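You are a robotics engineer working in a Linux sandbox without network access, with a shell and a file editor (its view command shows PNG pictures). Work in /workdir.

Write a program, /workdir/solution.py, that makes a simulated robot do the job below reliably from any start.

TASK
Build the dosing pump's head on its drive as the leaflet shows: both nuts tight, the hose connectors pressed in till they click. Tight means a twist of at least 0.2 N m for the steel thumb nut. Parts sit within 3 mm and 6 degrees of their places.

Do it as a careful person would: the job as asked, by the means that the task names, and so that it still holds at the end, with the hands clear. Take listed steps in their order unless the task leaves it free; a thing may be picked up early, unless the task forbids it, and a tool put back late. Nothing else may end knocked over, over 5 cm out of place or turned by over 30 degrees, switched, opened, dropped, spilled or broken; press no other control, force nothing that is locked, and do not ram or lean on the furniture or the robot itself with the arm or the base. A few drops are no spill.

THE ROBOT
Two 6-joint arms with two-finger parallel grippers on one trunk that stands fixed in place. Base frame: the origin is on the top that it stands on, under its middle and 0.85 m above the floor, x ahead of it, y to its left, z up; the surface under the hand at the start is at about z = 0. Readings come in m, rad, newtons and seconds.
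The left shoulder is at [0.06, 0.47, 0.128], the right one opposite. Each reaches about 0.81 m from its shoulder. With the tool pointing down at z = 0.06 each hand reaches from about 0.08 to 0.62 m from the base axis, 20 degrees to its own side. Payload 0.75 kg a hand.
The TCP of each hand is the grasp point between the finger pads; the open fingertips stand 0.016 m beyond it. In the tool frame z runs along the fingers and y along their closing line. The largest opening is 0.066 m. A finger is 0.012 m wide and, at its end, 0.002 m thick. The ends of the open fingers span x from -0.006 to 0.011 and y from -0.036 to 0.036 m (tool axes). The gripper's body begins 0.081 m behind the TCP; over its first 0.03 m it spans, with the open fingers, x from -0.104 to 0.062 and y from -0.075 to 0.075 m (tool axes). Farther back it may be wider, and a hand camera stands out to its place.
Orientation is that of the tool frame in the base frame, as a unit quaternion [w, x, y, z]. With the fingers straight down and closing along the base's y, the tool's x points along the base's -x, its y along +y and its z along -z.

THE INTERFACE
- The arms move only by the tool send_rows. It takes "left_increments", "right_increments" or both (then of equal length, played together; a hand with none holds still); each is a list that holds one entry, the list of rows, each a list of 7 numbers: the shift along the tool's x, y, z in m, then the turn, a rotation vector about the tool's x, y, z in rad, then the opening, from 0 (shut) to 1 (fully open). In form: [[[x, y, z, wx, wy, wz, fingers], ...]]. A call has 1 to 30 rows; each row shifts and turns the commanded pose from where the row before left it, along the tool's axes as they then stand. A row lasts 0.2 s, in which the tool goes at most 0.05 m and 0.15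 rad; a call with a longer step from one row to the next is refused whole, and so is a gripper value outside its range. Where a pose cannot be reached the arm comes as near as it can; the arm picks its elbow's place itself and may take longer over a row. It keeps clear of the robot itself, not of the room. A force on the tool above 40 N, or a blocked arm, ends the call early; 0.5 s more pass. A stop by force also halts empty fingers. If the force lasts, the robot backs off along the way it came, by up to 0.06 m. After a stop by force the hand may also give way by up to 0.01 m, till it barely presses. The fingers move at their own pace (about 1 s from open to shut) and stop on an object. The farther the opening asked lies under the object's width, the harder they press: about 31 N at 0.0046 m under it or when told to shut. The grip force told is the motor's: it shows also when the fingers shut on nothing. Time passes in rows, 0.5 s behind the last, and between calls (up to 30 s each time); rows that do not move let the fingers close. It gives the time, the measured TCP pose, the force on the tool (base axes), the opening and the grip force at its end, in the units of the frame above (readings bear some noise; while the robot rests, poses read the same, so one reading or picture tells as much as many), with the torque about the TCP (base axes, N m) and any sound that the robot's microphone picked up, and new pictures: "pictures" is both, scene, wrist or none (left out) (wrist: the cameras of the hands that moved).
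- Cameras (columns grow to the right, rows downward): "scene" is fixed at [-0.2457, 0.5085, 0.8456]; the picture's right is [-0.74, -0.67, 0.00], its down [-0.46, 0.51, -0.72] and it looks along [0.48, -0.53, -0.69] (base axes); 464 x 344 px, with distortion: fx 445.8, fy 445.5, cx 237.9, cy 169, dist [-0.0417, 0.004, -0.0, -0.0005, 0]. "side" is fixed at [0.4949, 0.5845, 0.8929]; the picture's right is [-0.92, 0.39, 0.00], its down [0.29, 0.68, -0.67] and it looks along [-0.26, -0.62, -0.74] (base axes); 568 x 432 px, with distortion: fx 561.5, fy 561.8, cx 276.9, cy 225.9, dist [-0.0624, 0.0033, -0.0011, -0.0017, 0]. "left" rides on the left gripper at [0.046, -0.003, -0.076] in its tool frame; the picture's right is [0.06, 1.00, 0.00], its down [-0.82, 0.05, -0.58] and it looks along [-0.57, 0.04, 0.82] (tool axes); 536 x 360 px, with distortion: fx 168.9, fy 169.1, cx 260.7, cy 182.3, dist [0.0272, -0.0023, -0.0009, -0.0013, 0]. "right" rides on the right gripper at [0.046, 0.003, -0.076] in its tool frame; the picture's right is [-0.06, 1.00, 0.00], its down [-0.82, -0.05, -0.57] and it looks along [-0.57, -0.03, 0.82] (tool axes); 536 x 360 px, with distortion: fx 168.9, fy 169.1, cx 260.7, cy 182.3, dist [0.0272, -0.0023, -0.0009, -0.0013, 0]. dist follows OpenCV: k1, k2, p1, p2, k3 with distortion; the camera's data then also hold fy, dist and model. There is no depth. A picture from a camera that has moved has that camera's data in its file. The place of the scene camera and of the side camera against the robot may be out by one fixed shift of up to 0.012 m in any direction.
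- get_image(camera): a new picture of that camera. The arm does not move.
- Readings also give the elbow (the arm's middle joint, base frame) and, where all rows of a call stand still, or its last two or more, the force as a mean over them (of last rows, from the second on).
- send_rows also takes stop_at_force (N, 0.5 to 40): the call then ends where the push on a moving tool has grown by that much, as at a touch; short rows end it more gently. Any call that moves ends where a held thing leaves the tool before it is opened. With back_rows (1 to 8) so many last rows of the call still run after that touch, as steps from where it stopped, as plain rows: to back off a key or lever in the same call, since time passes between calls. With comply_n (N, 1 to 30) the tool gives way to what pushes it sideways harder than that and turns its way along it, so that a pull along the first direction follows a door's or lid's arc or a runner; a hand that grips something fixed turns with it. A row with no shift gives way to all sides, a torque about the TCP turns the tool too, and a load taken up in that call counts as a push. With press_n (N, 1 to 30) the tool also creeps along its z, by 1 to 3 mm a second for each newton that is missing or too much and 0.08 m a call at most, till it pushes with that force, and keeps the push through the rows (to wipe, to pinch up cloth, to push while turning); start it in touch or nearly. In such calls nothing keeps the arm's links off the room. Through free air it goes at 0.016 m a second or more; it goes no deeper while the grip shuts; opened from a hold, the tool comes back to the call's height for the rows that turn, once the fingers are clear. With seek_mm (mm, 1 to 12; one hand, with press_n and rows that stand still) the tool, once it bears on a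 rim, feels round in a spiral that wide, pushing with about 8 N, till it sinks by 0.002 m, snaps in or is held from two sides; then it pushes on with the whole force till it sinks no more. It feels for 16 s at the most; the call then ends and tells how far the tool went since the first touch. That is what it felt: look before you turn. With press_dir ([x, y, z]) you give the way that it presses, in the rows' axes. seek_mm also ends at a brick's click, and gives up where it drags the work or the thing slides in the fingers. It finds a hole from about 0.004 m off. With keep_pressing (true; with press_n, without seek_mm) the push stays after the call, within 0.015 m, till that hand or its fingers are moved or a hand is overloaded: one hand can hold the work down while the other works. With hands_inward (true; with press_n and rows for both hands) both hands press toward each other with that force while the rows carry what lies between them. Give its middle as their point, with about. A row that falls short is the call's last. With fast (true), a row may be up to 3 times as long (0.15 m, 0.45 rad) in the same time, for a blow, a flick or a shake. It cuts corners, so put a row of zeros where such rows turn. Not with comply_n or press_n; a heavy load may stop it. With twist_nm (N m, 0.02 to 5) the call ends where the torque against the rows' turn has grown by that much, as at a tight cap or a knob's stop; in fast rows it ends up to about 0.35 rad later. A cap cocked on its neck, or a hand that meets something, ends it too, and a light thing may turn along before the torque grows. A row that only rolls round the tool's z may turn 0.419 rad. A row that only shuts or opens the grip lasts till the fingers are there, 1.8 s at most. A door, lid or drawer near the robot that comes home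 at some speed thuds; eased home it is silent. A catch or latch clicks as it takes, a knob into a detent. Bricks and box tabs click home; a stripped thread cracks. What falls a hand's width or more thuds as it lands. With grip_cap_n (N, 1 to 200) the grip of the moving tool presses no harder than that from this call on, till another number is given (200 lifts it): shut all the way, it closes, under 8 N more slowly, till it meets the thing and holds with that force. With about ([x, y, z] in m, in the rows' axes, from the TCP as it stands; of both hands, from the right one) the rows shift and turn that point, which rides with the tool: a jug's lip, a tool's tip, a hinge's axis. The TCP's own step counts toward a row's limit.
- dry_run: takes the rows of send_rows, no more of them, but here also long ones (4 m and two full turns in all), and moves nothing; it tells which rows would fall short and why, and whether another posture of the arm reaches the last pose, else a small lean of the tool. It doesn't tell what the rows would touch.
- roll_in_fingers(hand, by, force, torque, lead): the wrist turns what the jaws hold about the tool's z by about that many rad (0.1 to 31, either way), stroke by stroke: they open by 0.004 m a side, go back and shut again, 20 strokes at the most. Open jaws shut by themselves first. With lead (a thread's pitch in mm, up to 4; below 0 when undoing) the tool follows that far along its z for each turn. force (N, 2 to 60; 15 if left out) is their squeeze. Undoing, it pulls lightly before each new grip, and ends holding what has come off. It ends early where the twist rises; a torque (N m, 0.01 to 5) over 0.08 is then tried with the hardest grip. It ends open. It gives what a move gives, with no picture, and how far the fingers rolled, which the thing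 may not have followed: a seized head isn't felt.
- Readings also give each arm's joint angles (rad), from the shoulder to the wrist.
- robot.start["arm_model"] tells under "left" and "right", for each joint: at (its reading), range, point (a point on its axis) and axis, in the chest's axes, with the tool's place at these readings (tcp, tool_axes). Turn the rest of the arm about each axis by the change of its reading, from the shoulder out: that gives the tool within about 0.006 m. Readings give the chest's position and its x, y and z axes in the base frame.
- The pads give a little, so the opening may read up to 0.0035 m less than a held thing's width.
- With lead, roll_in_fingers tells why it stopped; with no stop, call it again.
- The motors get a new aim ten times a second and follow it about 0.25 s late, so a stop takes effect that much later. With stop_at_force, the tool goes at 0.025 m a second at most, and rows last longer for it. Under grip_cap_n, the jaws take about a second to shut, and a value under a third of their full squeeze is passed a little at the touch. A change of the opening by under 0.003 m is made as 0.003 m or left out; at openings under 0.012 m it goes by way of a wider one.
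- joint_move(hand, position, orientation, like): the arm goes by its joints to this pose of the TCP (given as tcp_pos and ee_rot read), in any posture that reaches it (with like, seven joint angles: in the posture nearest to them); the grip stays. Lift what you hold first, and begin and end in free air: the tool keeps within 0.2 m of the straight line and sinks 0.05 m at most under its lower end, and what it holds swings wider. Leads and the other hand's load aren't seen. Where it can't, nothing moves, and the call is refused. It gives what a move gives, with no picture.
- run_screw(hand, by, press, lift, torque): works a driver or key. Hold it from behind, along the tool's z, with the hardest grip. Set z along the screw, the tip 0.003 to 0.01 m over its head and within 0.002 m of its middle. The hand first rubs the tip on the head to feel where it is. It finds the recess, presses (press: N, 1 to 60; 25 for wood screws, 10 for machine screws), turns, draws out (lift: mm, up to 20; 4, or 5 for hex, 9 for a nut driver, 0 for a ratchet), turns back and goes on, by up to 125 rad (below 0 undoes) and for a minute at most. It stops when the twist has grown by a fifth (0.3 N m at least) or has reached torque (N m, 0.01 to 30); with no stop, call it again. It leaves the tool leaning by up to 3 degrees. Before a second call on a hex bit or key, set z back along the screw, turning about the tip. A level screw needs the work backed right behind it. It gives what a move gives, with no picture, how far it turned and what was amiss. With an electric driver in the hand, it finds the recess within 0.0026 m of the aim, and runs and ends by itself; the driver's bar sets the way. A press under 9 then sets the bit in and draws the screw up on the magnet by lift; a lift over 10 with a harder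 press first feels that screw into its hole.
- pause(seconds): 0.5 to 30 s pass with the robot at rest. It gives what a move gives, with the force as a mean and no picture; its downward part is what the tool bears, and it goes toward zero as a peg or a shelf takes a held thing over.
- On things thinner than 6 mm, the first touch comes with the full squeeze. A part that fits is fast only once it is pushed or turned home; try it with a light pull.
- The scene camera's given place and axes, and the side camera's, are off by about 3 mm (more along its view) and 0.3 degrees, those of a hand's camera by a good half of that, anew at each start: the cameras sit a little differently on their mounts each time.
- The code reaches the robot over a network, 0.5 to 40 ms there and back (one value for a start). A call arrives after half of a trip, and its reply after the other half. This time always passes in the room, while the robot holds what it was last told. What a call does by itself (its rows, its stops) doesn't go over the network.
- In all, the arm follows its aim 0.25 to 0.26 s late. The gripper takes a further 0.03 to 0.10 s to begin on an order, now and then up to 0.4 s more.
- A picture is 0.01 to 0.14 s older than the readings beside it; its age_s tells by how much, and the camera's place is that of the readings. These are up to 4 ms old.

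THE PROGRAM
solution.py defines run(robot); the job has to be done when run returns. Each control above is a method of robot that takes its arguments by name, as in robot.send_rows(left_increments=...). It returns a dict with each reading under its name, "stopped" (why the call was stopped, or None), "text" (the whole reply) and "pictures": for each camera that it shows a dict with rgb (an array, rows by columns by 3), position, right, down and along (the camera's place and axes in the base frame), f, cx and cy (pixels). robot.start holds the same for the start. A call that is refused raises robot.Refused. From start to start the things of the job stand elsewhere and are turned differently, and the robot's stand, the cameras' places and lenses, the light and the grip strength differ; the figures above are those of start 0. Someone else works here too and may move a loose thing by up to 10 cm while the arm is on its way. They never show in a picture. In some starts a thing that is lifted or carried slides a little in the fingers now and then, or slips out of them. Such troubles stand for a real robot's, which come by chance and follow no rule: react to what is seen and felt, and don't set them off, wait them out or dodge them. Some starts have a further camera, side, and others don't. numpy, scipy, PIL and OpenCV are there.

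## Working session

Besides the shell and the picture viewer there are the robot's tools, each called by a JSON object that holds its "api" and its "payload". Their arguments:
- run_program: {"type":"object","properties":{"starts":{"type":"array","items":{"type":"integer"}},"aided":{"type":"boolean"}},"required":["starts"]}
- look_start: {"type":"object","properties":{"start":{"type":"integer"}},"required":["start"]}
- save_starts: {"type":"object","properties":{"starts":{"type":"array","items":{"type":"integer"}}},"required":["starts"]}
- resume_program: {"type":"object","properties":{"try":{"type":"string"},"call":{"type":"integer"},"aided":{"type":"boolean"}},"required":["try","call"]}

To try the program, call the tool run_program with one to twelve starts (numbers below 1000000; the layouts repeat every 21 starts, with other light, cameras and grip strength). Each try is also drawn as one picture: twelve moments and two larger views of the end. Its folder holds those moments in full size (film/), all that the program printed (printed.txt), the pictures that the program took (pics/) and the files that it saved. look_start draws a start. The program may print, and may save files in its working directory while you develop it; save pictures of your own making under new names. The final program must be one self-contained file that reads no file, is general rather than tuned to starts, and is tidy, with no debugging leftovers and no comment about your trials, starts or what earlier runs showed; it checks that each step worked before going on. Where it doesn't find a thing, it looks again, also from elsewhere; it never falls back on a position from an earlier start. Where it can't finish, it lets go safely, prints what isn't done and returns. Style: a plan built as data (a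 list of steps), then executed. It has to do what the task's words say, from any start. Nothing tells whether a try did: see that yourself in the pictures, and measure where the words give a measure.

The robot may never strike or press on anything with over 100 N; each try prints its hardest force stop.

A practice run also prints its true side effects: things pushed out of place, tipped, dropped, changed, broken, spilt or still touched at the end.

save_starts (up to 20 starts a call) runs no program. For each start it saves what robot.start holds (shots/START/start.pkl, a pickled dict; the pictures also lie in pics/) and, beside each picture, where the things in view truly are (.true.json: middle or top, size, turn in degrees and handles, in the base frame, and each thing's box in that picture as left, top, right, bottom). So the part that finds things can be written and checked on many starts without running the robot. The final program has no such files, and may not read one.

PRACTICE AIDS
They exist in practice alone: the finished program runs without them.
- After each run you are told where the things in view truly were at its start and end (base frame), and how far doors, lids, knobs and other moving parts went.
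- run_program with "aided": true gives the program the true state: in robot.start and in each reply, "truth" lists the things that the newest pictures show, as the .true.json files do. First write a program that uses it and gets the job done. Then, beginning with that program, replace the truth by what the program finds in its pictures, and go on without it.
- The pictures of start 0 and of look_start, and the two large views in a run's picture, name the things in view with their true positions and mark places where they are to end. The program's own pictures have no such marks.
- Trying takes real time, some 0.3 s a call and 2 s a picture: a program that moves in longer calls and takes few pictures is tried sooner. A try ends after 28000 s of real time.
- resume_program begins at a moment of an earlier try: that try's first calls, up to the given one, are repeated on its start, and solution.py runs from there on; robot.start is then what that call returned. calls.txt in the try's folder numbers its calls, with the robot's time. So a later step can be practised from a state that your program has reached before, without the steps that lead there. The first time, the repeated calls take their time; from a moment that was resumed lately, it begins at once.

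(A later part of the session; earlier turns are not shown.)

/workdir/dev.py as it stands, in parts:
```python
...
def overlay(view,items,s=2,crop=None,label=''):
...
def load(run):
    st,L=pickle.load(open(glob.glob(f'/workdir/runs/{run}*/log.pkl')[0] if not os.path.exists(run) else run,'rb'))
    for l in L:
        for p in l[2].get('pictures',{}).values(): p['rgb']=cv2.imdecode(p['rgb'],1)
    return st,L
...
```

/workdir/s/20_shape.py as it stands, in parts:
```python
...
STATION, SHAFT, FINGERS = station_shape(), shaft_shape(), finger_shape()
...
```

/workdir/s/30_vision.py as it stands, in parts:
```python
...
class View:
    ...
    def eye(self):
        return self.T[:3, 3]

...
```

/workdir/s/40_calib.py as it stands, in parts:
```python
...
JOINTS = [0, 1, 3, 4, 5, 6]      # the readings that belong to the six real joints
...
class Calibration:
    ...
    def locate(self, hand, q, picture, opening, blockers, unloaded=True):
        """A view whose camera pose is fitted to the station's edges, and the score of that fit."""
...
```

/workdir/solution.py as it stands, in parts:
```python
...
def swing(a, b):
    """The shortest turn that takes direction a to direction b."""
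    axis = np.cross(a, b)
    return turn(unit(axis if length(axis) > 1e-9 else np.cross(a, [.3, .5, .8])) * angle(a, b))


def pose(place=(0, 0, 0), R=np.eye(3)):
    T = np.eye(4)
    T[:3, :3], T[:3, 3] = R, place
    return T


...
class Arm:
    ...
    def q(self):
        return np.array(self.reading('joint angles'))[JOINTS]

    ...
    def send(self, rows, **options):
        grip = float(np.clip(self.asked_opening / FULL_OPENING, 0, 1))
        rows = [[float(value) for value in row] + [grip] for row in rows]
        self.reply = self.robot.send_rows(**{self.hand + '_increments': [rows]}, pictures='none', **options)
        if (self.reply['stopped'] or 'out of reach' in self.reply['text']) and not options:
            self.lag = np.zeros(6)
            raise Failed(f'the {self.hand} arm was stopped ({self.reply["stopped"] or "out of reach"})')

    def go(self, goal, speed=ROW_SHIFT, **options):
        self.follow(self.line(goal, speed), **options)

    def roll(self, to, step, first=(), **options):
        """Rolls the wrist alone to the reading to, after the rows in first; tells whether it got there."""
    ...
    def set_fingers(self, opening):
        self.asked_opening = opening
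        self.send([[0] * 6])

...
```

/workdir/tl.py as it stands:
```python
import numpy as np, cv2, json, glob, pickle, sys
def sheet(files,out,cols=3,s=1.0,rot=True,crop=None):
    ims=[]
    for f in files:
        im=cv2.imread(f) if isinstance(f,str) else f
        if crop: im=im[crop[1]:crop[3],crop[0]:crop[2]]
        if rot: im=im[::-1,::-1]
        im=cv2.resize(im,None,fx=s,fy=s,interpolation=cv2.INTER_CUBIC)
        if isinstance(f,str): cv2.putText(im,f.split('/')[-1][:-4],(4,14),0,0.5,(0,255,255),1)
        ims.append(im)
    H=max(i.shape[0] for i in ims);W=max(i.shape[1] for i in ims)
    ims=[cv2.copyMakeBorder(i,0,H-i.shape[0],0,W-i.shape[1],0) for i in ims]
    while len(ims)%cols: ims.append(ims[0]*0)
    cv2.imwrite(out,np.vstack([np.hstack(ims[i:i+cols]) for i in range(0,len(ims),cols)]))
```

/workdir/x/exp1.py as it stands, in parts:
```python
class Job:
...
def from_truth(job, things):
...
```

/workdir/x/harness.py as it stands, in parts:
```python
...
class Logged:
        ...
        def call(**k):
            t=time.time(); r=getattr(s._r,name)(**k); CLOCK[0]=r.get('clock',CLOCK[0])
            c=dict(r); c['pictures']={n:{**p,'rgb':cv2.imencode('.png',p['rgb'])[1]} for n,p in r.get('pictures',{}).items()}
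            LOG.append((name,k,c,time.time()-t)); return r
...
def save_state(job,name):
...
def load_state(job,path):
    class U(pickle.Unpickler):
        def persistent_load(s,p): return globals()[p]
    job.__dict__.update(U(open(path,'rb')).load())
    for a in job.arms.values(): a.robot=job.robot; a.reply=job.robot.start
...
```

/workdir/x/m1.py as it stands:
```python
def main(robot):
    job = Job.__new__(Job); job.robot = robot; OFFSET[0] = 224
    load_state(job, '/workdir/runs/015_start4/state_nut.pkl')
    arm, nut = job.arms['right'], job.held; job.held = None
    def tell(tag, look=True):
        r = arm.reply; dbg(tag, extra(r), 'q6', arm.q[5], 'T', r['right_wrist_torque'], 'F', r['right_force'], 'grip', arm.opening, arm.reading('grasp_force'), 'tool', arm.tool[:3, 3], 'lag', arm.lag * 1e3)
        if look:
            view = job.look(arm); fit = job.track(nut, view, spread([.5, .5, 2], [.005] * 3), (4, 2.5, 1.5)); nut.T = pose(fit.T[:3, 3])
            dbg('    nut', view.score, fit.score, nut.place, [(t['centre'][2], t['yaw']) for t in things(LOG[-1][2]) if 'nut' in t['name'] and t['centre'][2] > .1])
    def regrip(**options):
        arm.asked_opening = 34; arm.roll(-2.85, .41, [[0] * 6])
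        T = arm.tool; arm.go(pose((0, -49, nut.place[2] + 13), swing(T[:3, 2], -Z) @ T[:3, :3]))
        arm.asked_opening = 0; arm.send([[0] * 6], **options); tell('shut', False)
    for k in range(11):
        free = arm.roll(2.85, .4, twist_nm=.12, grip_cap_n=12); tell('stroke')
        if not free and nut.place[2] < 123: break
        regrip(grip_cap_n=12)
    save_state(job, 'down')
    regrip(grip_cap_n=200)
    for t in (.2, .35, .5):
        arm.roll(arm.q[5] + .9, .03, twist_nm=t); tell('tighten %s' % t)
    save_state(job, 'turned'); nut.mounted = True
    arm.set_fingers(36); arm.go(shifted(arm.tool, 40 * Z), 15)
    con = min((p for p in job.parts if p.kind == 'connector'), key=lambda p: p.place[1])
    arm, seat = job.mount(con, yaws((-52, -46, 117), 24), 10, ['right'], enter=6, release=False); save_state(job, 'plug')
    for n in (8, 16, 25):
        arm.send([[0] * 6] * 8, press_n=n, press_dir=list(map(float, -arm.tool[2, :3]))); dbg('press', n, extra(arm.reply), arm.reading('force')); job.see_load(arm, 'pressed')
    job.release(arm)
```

```bash
cd /workdir
python - <<'E'
s=open('/workdir/x/m1.py').read()
a=s.index("    def regrip"); b=s.index("    save_state(job, 'turned')")
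s=s[:a]+'''    def regrip():
        arm.asked_opening = 34; arm.roll(-2.85, .41, [[0] * 6])
        T = arm.tool; arm.go(pose((0, -49, 137.5), swing(T[:3, 2], -Z) @ T[:3, :3]))
        arm.set_fingers(0); assert abs(arm.opening - 25) < 3
    turned = 0
    for k in range(14):
        if arm.q[5] > 2.5: regrip()
        step = .4 if turned < 28 else .1; q6 = arm.q[5]
        free = arm.roll(min(2.85, q6 + 29 * step), step, twist_nm=.25); turned += arm.q[5] - q6; tell('stroke %.1f' % turned, turned > 28)
        if not free: break
    save_state(job, 'down')
    arm.send([[0] * 6] * 3); tell('rest', False)
    for t in (.25, .4):
        if arm.q[5] > 2.2: regrip()
        arm.roll(arm.q[5] + .58, .02, twist_nm=t); tell('tighten %s' % t)
    for k in range(5):
        arm.send([[0, 0, 0, 0, 0, .02]] + [[0] * 6] * 2); tell('step', False)
    tell('end')
    nut.T = pose((0, -49, 122.7))
'''+s[b:]
s=s.replace("arm.set_fingers(36);","arm.set_fingers(36); arm.lag = np.zeros(6);")
open('/workdir/x/m1.py','w').write(s)
E
cat s/[0-9]*.py x/harness.py x/exp1.py x/m1.py > solution.py
```

```text
(no output)
```

{"api": "resume_program", "payload": {"try": "015_start4", "call": 224, "aided": true}}

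```text
start 4: the program ran to its end; ended at 377 s after 80 calls; force stops 0; side effects: none; picture: runs/017_start4/film.png
truly, at the start (base frame, m): pump drive middle [0.325, -0.09, 0.067], turned -90.0 degrees; pump rotor middle [0.408, -0.218, 0.025], turned 14.0 degrees; pump roller middle [0.352, -0.312, 0.017], turned -118.0 degrees; pump roller middle [0.465, -0.059, 0.009], turned 25.0 degrees; pump roller middle [0.32, -0.199, 0.017], turned -160.0 degrees; pump roller middle [0.317, -0.379, 0.017], turned -136.0 degrees; rotor disc middle [0.412, -0.318, 0.013], turned 85.0 degrees; tube cassette middle [0.393, 0.135, 0.038], turned -62.0 degrees; pump cover middle [0.187, 0.14, 0.021], turned 60.0 degrees; steel thumb nut middle [0.165, -0.189, 0.008], turned 145.0 degrees; hose connector middle [0.274, -0.366, 0.015], turned -4.0 degrees; steel thumb nut middle [0.177, -0.031, 0.011], turned 126.0 degrees; hose connector middle [0.271, -0.322, 0.015], turned 25.0 degrees; water bottle cap middle [0.52, 0.49, 0.164], turned -85.0 degrees; small beaker middle [0.39, 0.495, 0.034], turned -120.0 degrees; lab beaker middle [0.38, 0.39, 0.048], turned -70.0 degrees
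truly, at the end (base frame, m): pump drive middle [0.324, -0.091, 0.067], turned -91.0 degrees; pump rotor middle [0.329, -0.091, 0.088], turned -1.0 degrees; pump roller middle [0.309, -0.091, 0.089], turned 135.0 degrees; rotor disc middle [0.329, -0.091, 0.102], turned 90.0 degrees; tube cassette middle [0.322, -0.091, 0.1], turned -91.0 degrees; pump cover middle [0.33, -0.09, 0.122], turned 89.0 degrees; steel thumb nut middle [0.329, -0.14, 0.123], turned 87.0 degrees; hose connector middle [0.26, -0.363, 0.015], turned 170.0 degrees; steel thumb nut middle [0.177, -0.03, 0.011], turned 128.0 degrees; hose connector middle [0.271, -0.322, 0.015], turned 25.0 degrees; pump kit board middle [0.31, -0.09, 0.01], turned -90.0 degrees; tube stopper middle [0.221, 0.457, 0.107], turned -93.0 degrees; lab beaker middle [0.38, 0.39, 0.048], turned -70.0 degrees; tube stopper middle [0.222, 0.481, 0.107], turned -90.0 degrees; blank tube middle [0.222, 0.377, 0.055], turned -90.0 degrees; glass test tube middle [0.247, 0.428, 0.055], turned -90.0 degrees
 0.42 1.96 0.27 1.56 0.23] [ 1.21 -0.14  2.26 -0.82  0.6   1.33] 0.8
[52 347] ends [0.38168093805413905, 0.35854564990882676]
[52 347] hover 0.91 fit 0.38 53 [ 0.14 -3.08 -0.02] [ 0.01  0.07 -2.21]
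[53 347] retruth 1 [ -57.12 -274.9    15.  ]
[53 347] plan connector right cost 7.93 q [0.23 0.42 1.96 0.27 1.56 0.23] [ 1.21 -0.14  2.26 -0.82  0.6   1.33] 0.8
[55 349] ends [0.3758868179156259, 0.3533011599753813]
[55 349] hover 0.84 fit 0.38 53 [ 0.06 -3.15 -0.  ] [-0.   -0.   -1.76]
[56 349] retruth 1 [ -56.98 -274.8    15.  ]
[58 351] down 0.82 fit 0.07 55 err [-0.82  0.34  0.68] [0.49 0.03 0.14] vis-read [-0.11 -0.09  0.06]
[59 352] grip 0.0 24.4
[61 353] lifted st 0.99 fit 0.06 21 slip [-0.08 -0.02 -0.01] [ 0.02 -0.02 -0.05] vis-read [ 0.03  0.8  -0.06] at [ -55.84 -278.45   44.08] tilt 89.66
[63 358] over st 0.74 fit 0.03 21 slip [-0.05 -0.01 -0.  ] [ 0.01 -0.02 -0.03] vis-read [-0.4  -0.46 -1.22] at [-54.71 -45.51 130.23] tilt 0.25
[63 358]    err [ 2.71 -0.49  0.77] [ 0.23 -0.11  0.  ]
[65 360] over st 0.69 fit 0.12 21 slip [0.05 0.04 0.  ] [-0.06  0.    0.15] vis-read [-0.4  -0.57 -1.62] at [-51.03 -46.24 130.95] tilt 0.29
[65 360]    err [-0.97  0.24  0.05] [ 0.12  0.26 -0.  ]
[67 360] over st 0.73 fit 0.03 21 slip [ 0.    0.03 -0.  ] [-0.05  0.    0.12] vis-read [-0.59 -0.47 -1.28] at [-53.02 -46.3  129.82] tilt 0.38
[67 360]    err [1.02 0.3  1.18] [ 0.1  -0.37  0.  ]
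[69 362] over st 0.73 fit 0.2 21 slip [0.06 0.07 0.  ] [-0.08  0.13  0.21] vis-read [-0.63 -0.36 -1.18] at [-51.96 -43.71 132.41] tilt 0.74
[69 362]    err [-0.04 -2.29 -1.41] [-0.73 -0.16 -0.  ]
[70 363] lowered F [0.0, 0.7, 4.2] lag [ 2.05  0.72 -1.98 -3.71 -7.69 -8.22]
[71 363] low st 0.7 fit 0.01 11 slip [-0.05 -0.   -0.01] [-0.  0.  0.] vis-read [-0.37 -0.64 -1.77] at [-52.06 -46.83 121.37] tilt 0.27
[71 363]    left [ 0.06  0.83 -0.37] [-0.23 -0.13  0.55]
[71 363] == state plug call 295
[72 365] press 8  [-1.5, -1.7, 9.0]
[73 365] pressed st 0.69 fit 0.0 0 slip [-0.  0.  0.] [0. 0. 0.] vis-read [-0.36 -0.56 -1.6 ] at [-51.87 -44.37 114.88] tilt 0.8
[74 367] press 16  [-3.5, -3.1, 20.1]
[75 367] pressed st 0.68 fit 0.0 0 slip [-0.  0.  0.] [0. 0. 0.] vis-read [-0.39 -0.65 -1.98] at [-48.47 -41.96 111.98] tilt 1.93
[76 370] press 25  [-9.0, -16.2, 33.3]
[77 370] pressed st 0.7 fit 0.0 0 slip [ 0.  0. -0.] [0. 0. 0.] vis-read [-0.24 -0.38 -1.18] at [-47.42 -41.42 111.3 ] tilt 3.19
[80 377] released 0.14 [-47.53 -41.43 109.58] tilt 3.17 yaw 30.3
real 409 in calls 406 pictures 24 22
```

```bash
cd /workdir; sed 's/right joints allow[^|]*|//; s/; the commanded pose is now the measured one//' runs/017_start4/printed.txt | cut -c1-250 | head -42
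```

```text
[1 243] stroke 2.0  q6 2.85 T [0.19, -0.2, 0.01] F [-2.4, -3.5, 2.1] grip 25.2 32.4 tool [  1.03 -48.84 141.65] lag [ 1.34 -8.01  1.24 -3.78 -2.77  5.7 ]
[5 253] stroke 7.6  q6 2.84 T [-0.21, 0.23, 0.04] F [4.2, 4.7, -1.2] grip 24.8 33.3 tool [ -0.49 -49.53 135.68] lag [  4.69 -28.31  -1.81  -4.33  -5.34  13.7 ]
[9 262] stroke 13.3  q6 2.85 T [-0.17, 0.21, 0.06] F [-0.4, -0.9, 2.8] grip 24.5 32.8 tool [  0.1  -49.28 137.64] lag [ -2.42  -6.45 -11.4   -0.66  -0.74   6.7 ]
[13 271] stroke 19.0  q6 2.84 T [-0.08, 0.14, 0.06] F [1.8, 2.8, -1.6] grip 24.1 33.1 tool [ -0.56 -49.5  137.84] lag [  3.78 -27.12  -2.8   -3.81  -6.95   8.7 ]
[17 280] stroke 24.7  q6 2.85 T [0.22, 0.11, 0.0] F [-6.5, -7.1, 0.6] grip 24.1 33.5 tool [ -0.24 -48.47 137.65] lag [ -2.72  -5.65 -12.71  -1.41  -0.84   3.7 ]
[21 290] stroke 30.4  q6 2.85 T [-0.08, 0.28, 0.01] F [2.6, 1.9, -0.5] grip 24.5 32.9 tool [ -1.07 -49.08 136.96] lag [  2.08 -27.72  -3.79  -2.81  -2.16   6.7 ]
[22 290]     nut 0.81 0.24 [  1.72 -49.07 128.88] [(0.124, -152.0)]
[26 302] stroke 33.3  q6 0.04 T [0.3, 0.08, 0.04] F [-9.4, -11.9, -0.1] grip 24.5 32.9 tool [ -1.18 -50.94 137.66] lag [ -3.63  -6.27 -12.68   1.29 -14.84   2.7 ]
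[27 302]     nut 0.87 0.15 [  1.74 -49.1  129.15] [(0.124, 40.0)]
[28 308] stroke 36.1  q6 2.85 T [-0.07, 0.37, 0.0] F [-0.1, -0.1, 1.0] grip 24.5 33.2 tool [  0.   -48.11 136.76] lag [ -5.63 -10.27  -9.68   1.29  -2.84   3.7 ]
[29 308]     nut 0.83 0.31 [  1.83 -48.98 127.83] [(0.123, -122.0)]
[33 320] stroke 38.6 stopped in row 27 (right hand): the torque grew by the amount asked q6 -0.37 T [0.18, 0.0, -0.18] F [-2.0, -0.9, -0.4] grip 24.8 32.6 tool [ -0.63 -49.76 136.31] lag [0. 0. 0. 0. 0. 0.]
[34 320]     nut 0.85 0.11 [  1.89 -49.01 127.64] [(0.123, 96.0)]
[34 320] == state down call 258
[35 322] rest  q6 -0.38 T [0.17, -0.04, -0.1] F [-1.9, -0.8, 0.0] grip 24.8 32.8 tool [ -0.65 -49.77 136.31] lag [0. 0. 0. 0. 0. 0.]
[36 323] tighten 0.25 stopped in row 5 (right hand): the torque grew by the amount asked q6 -0.36 T [0.13, 0.02, -0.12] F [-1.7, -2.1, 0.2] grip 24.8 33.2 tool [ -0.56 -49.67 136.89] lag [0. 0. 0. 0. 0. 0.]
[37 323]     nut 0.86 0.14 [  1.94 -49.06 127.4 ] [(0.123, 96.0)]
[38 333] tighten 0.4  q6 0.16 T [0.13, -0.07, 0.45] F [-0.1, -2.3, 0.2] grip 24.1 32.8 tool [ -0.88 -49.43 136.86] lag [-2.   0.   0.   2.   0.  61.7]
[39 333]     nut 0.88 0.13 [  1.89 -49.12 127.01] [(0.123, 91.0)]
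[40 334] step  q6 0.18 T [0.18, -0.03, 0.42] F [0.2, -0.5, -0.3] grip 24.5 33.0 tool [ -1.19 -49.19 136.83] lag [-2.   0.   0.   2.   0.  61.7]
[41 335] step  q6 0.2 T [-0.03, 0.09, 0.46] F [0.6, -1.2, 1.3] grip 24.5 32.9 tool [ -1.18 -49.2  136.83] lag [-2.   0.   0.   2.   0.  61.7]
[42 336] step  q6 0.21 T [0.01, -0.1, 0.39] F [-0.5, -1.4, -0.3] grip 24.5 32.8 tool [ -1.18 -49.2  136.83] lag [-2.   0.   0.   2.   0.  61.7]
[43 337] step  q6 0.24 T [-0.07, 0.03, 0.44] F [1.4, -0.6, 1.7] grip 24.5 32.7 tool [ -1.43 -49.51 136.83] lag [-2.   0.   0.   2.   0.  61.7]
[44 338] step  q6 0.25 T [0.08, -0.12, 0.42] F [0.8, -1.7, -0.7] grip 24.5 33.0 tool [ -1.43 -49.51 136.83] lag [-2.   0.   0.   2.   0.  61.7]
[44 338] end  q6 0.25 T [0.08, -0.12, 0.42] F [0.8, -1.7, -0.7] grip 24.5 33.0 tool [ -1.43 -49.51 136.83] lag [-2.   0.   0.   2.   0.  61.7]
[45 338]     nut 0.9 0.21 [  1.99 -49.11 127.49] [(0.123, 87.0)]
[45 338] == state turned call 269
[47 341] plan connector right cost 7.93 q [0.23 0.42 1.96 0.26 1.57 0.23] [ 1.21 -0.14  2.26 -0.82  0.59  1.33] 0.8
[49 345] ends [0.390008176050247, 0.3774600627587462]
[49 345] hover 0.91 fit 0.39 53 [-0.7  -1.76  0.03] [-0.03 -0.31 -2.37]
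[50 345] retruth 1 [ -57.21 -274.87   15.  ]
[50 345] plan connector right cost 7.93 q [0.23 0.42 1.96 0.27 1.56 0.23] [ 1.21 -0.14  2.26 -0.82  0.6   1.33] 0.8
[52 347] ends [0.38168093805413905, 0.35854564990882676]
[52 347] hover 0.91 fit 0.38 53 [ 0.14 -3.08 -0.02] [ 0.01  0.07 -2.21]
[53 347] retruth 1 [ -57.12 -274.9    15.  ]
[53 347] plan connector right cost 7.93 q [0.23 0.42 1.96 0.27 1.56 0.23] [ 1.21 -0.14  2.26 -0.82  0.6   1.33] 0.8
[55 349] ends [0.3758868179156259, 0.3533011599753813]
[55 349] hover 0.84 fit 0.38 53 [ 0.06 -3.15 -0.  ] [-0.   -0.   -1.76]
[56 349] retruth 1 [ -56.98 -274.8    15.  ]
[58 351] down 0.82 fit 0.07 55 err [-0.82  0.34  0.68] [0.49 0.03 0.14] vis-read [-0.11 -0.09  0.06]
[59 352] grip 0.0 24.4
[61 353] lifted st 0.99 fit 0.06 21 slip [-0.08 -0.02 -0.01] [ 0.02 -0.02 -0.05] vis-read [ 0.03  0.8  -0.06] at [ -55.84 -278.45   44.08] tilt 89.66
```

```bash
cd /workdir
cat > t2.py <<'E'
from dev import *
exec(open('x/harness.py').read()); exec(open('x/exp1.py').read())
st,L=load('017_start4')
class R: start=st
job=Job.__new__(Job); job.robot=R; load_state(job,'runs/017_start4/state_turned.pkl'); cal=job.calibration
ims=[]
for i in (49,58,61):
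    r=L[i-2][2]; q=np.array(r['right_joint angles'])[JOINTS]
    view,sc=cal.locate('right',q,L[i-1][2]['pictures']['right'],1000*r['right_opening'],[],False)
    tr=[t for t in L[i-1][2]['truth'] if 'conn' in t['name']]; print(i,sc,[(t['centre'],t['yaw']) for t in tr])
    ps=from_truth(job,tr); ims.append(overlay(view,[p.body for p in ps]+[(STATION,np.eye(4))],4,(ps[0].place,520,480),str(i)))
sheet(ims,'v/a.png',3,1,rot=False)
E
python t2.py
```

```text
49 0.9991689454131316 [([0.274, -0.365, 0.015], -4.0), ([0.271, -0.322, 0.015], 25.0)]
58 0.9939422279556571 [([0.261, -0.363, 0.015], 170.0), ([0.271, -0.322, 0.015], 25.0)]
61 0.9844682993122162 [([0.259, -0.363, 0.015], 170.0), ([0.271, -0.322, 0.015], 25.0)]
```

View /workdir/v/a.png

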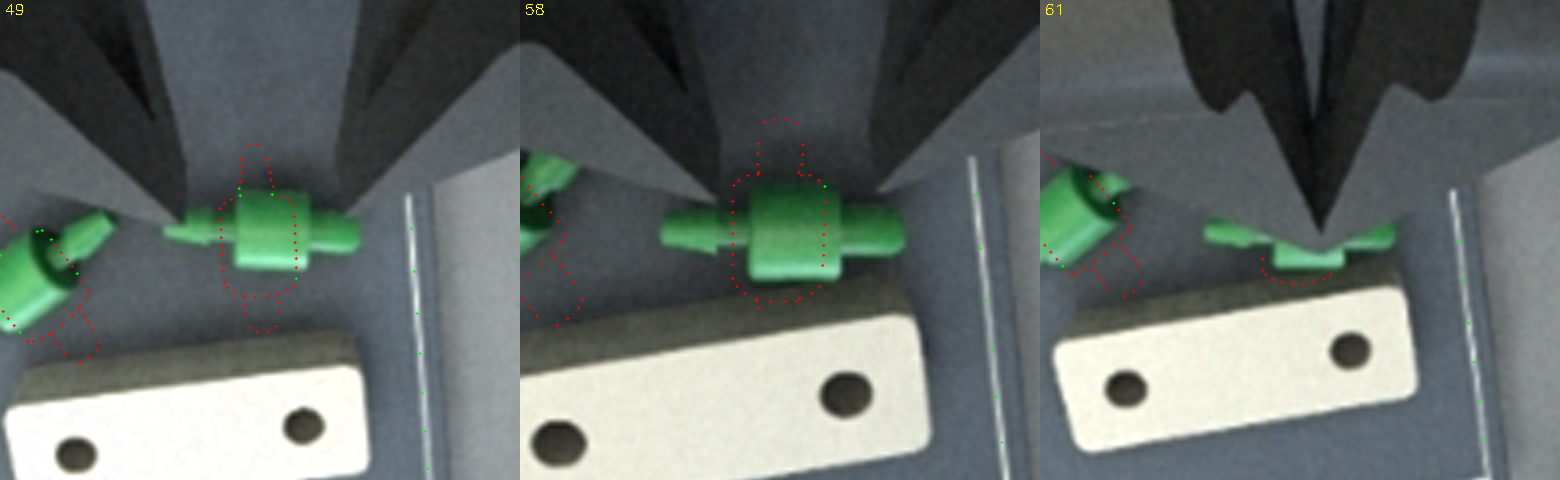

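```bash
cd /workdir && ls && wc -l s/* x/*
```

```text
an1.py
armcal.py
ba1.py
ba2.py
ba3.py
ba4.py
cam.py
dev.py
edge.py
kin.py
pics
rect.py
runs
s
shots
solution.py
src
start0
t1.py
t2.py
tl.py
v
x
   96 s/10_geo.py
  247 s/20_shape.py
  140 s/30_vision.py
  190 s/40_calib.py
  138 s/50_arm.py
  208 s/60_plan.py
  175 x/exp1.py
   40 x/harness.py
   35 x/m1.py
   11 x/m2.py
   21 x/m3.py
 1301 total
```

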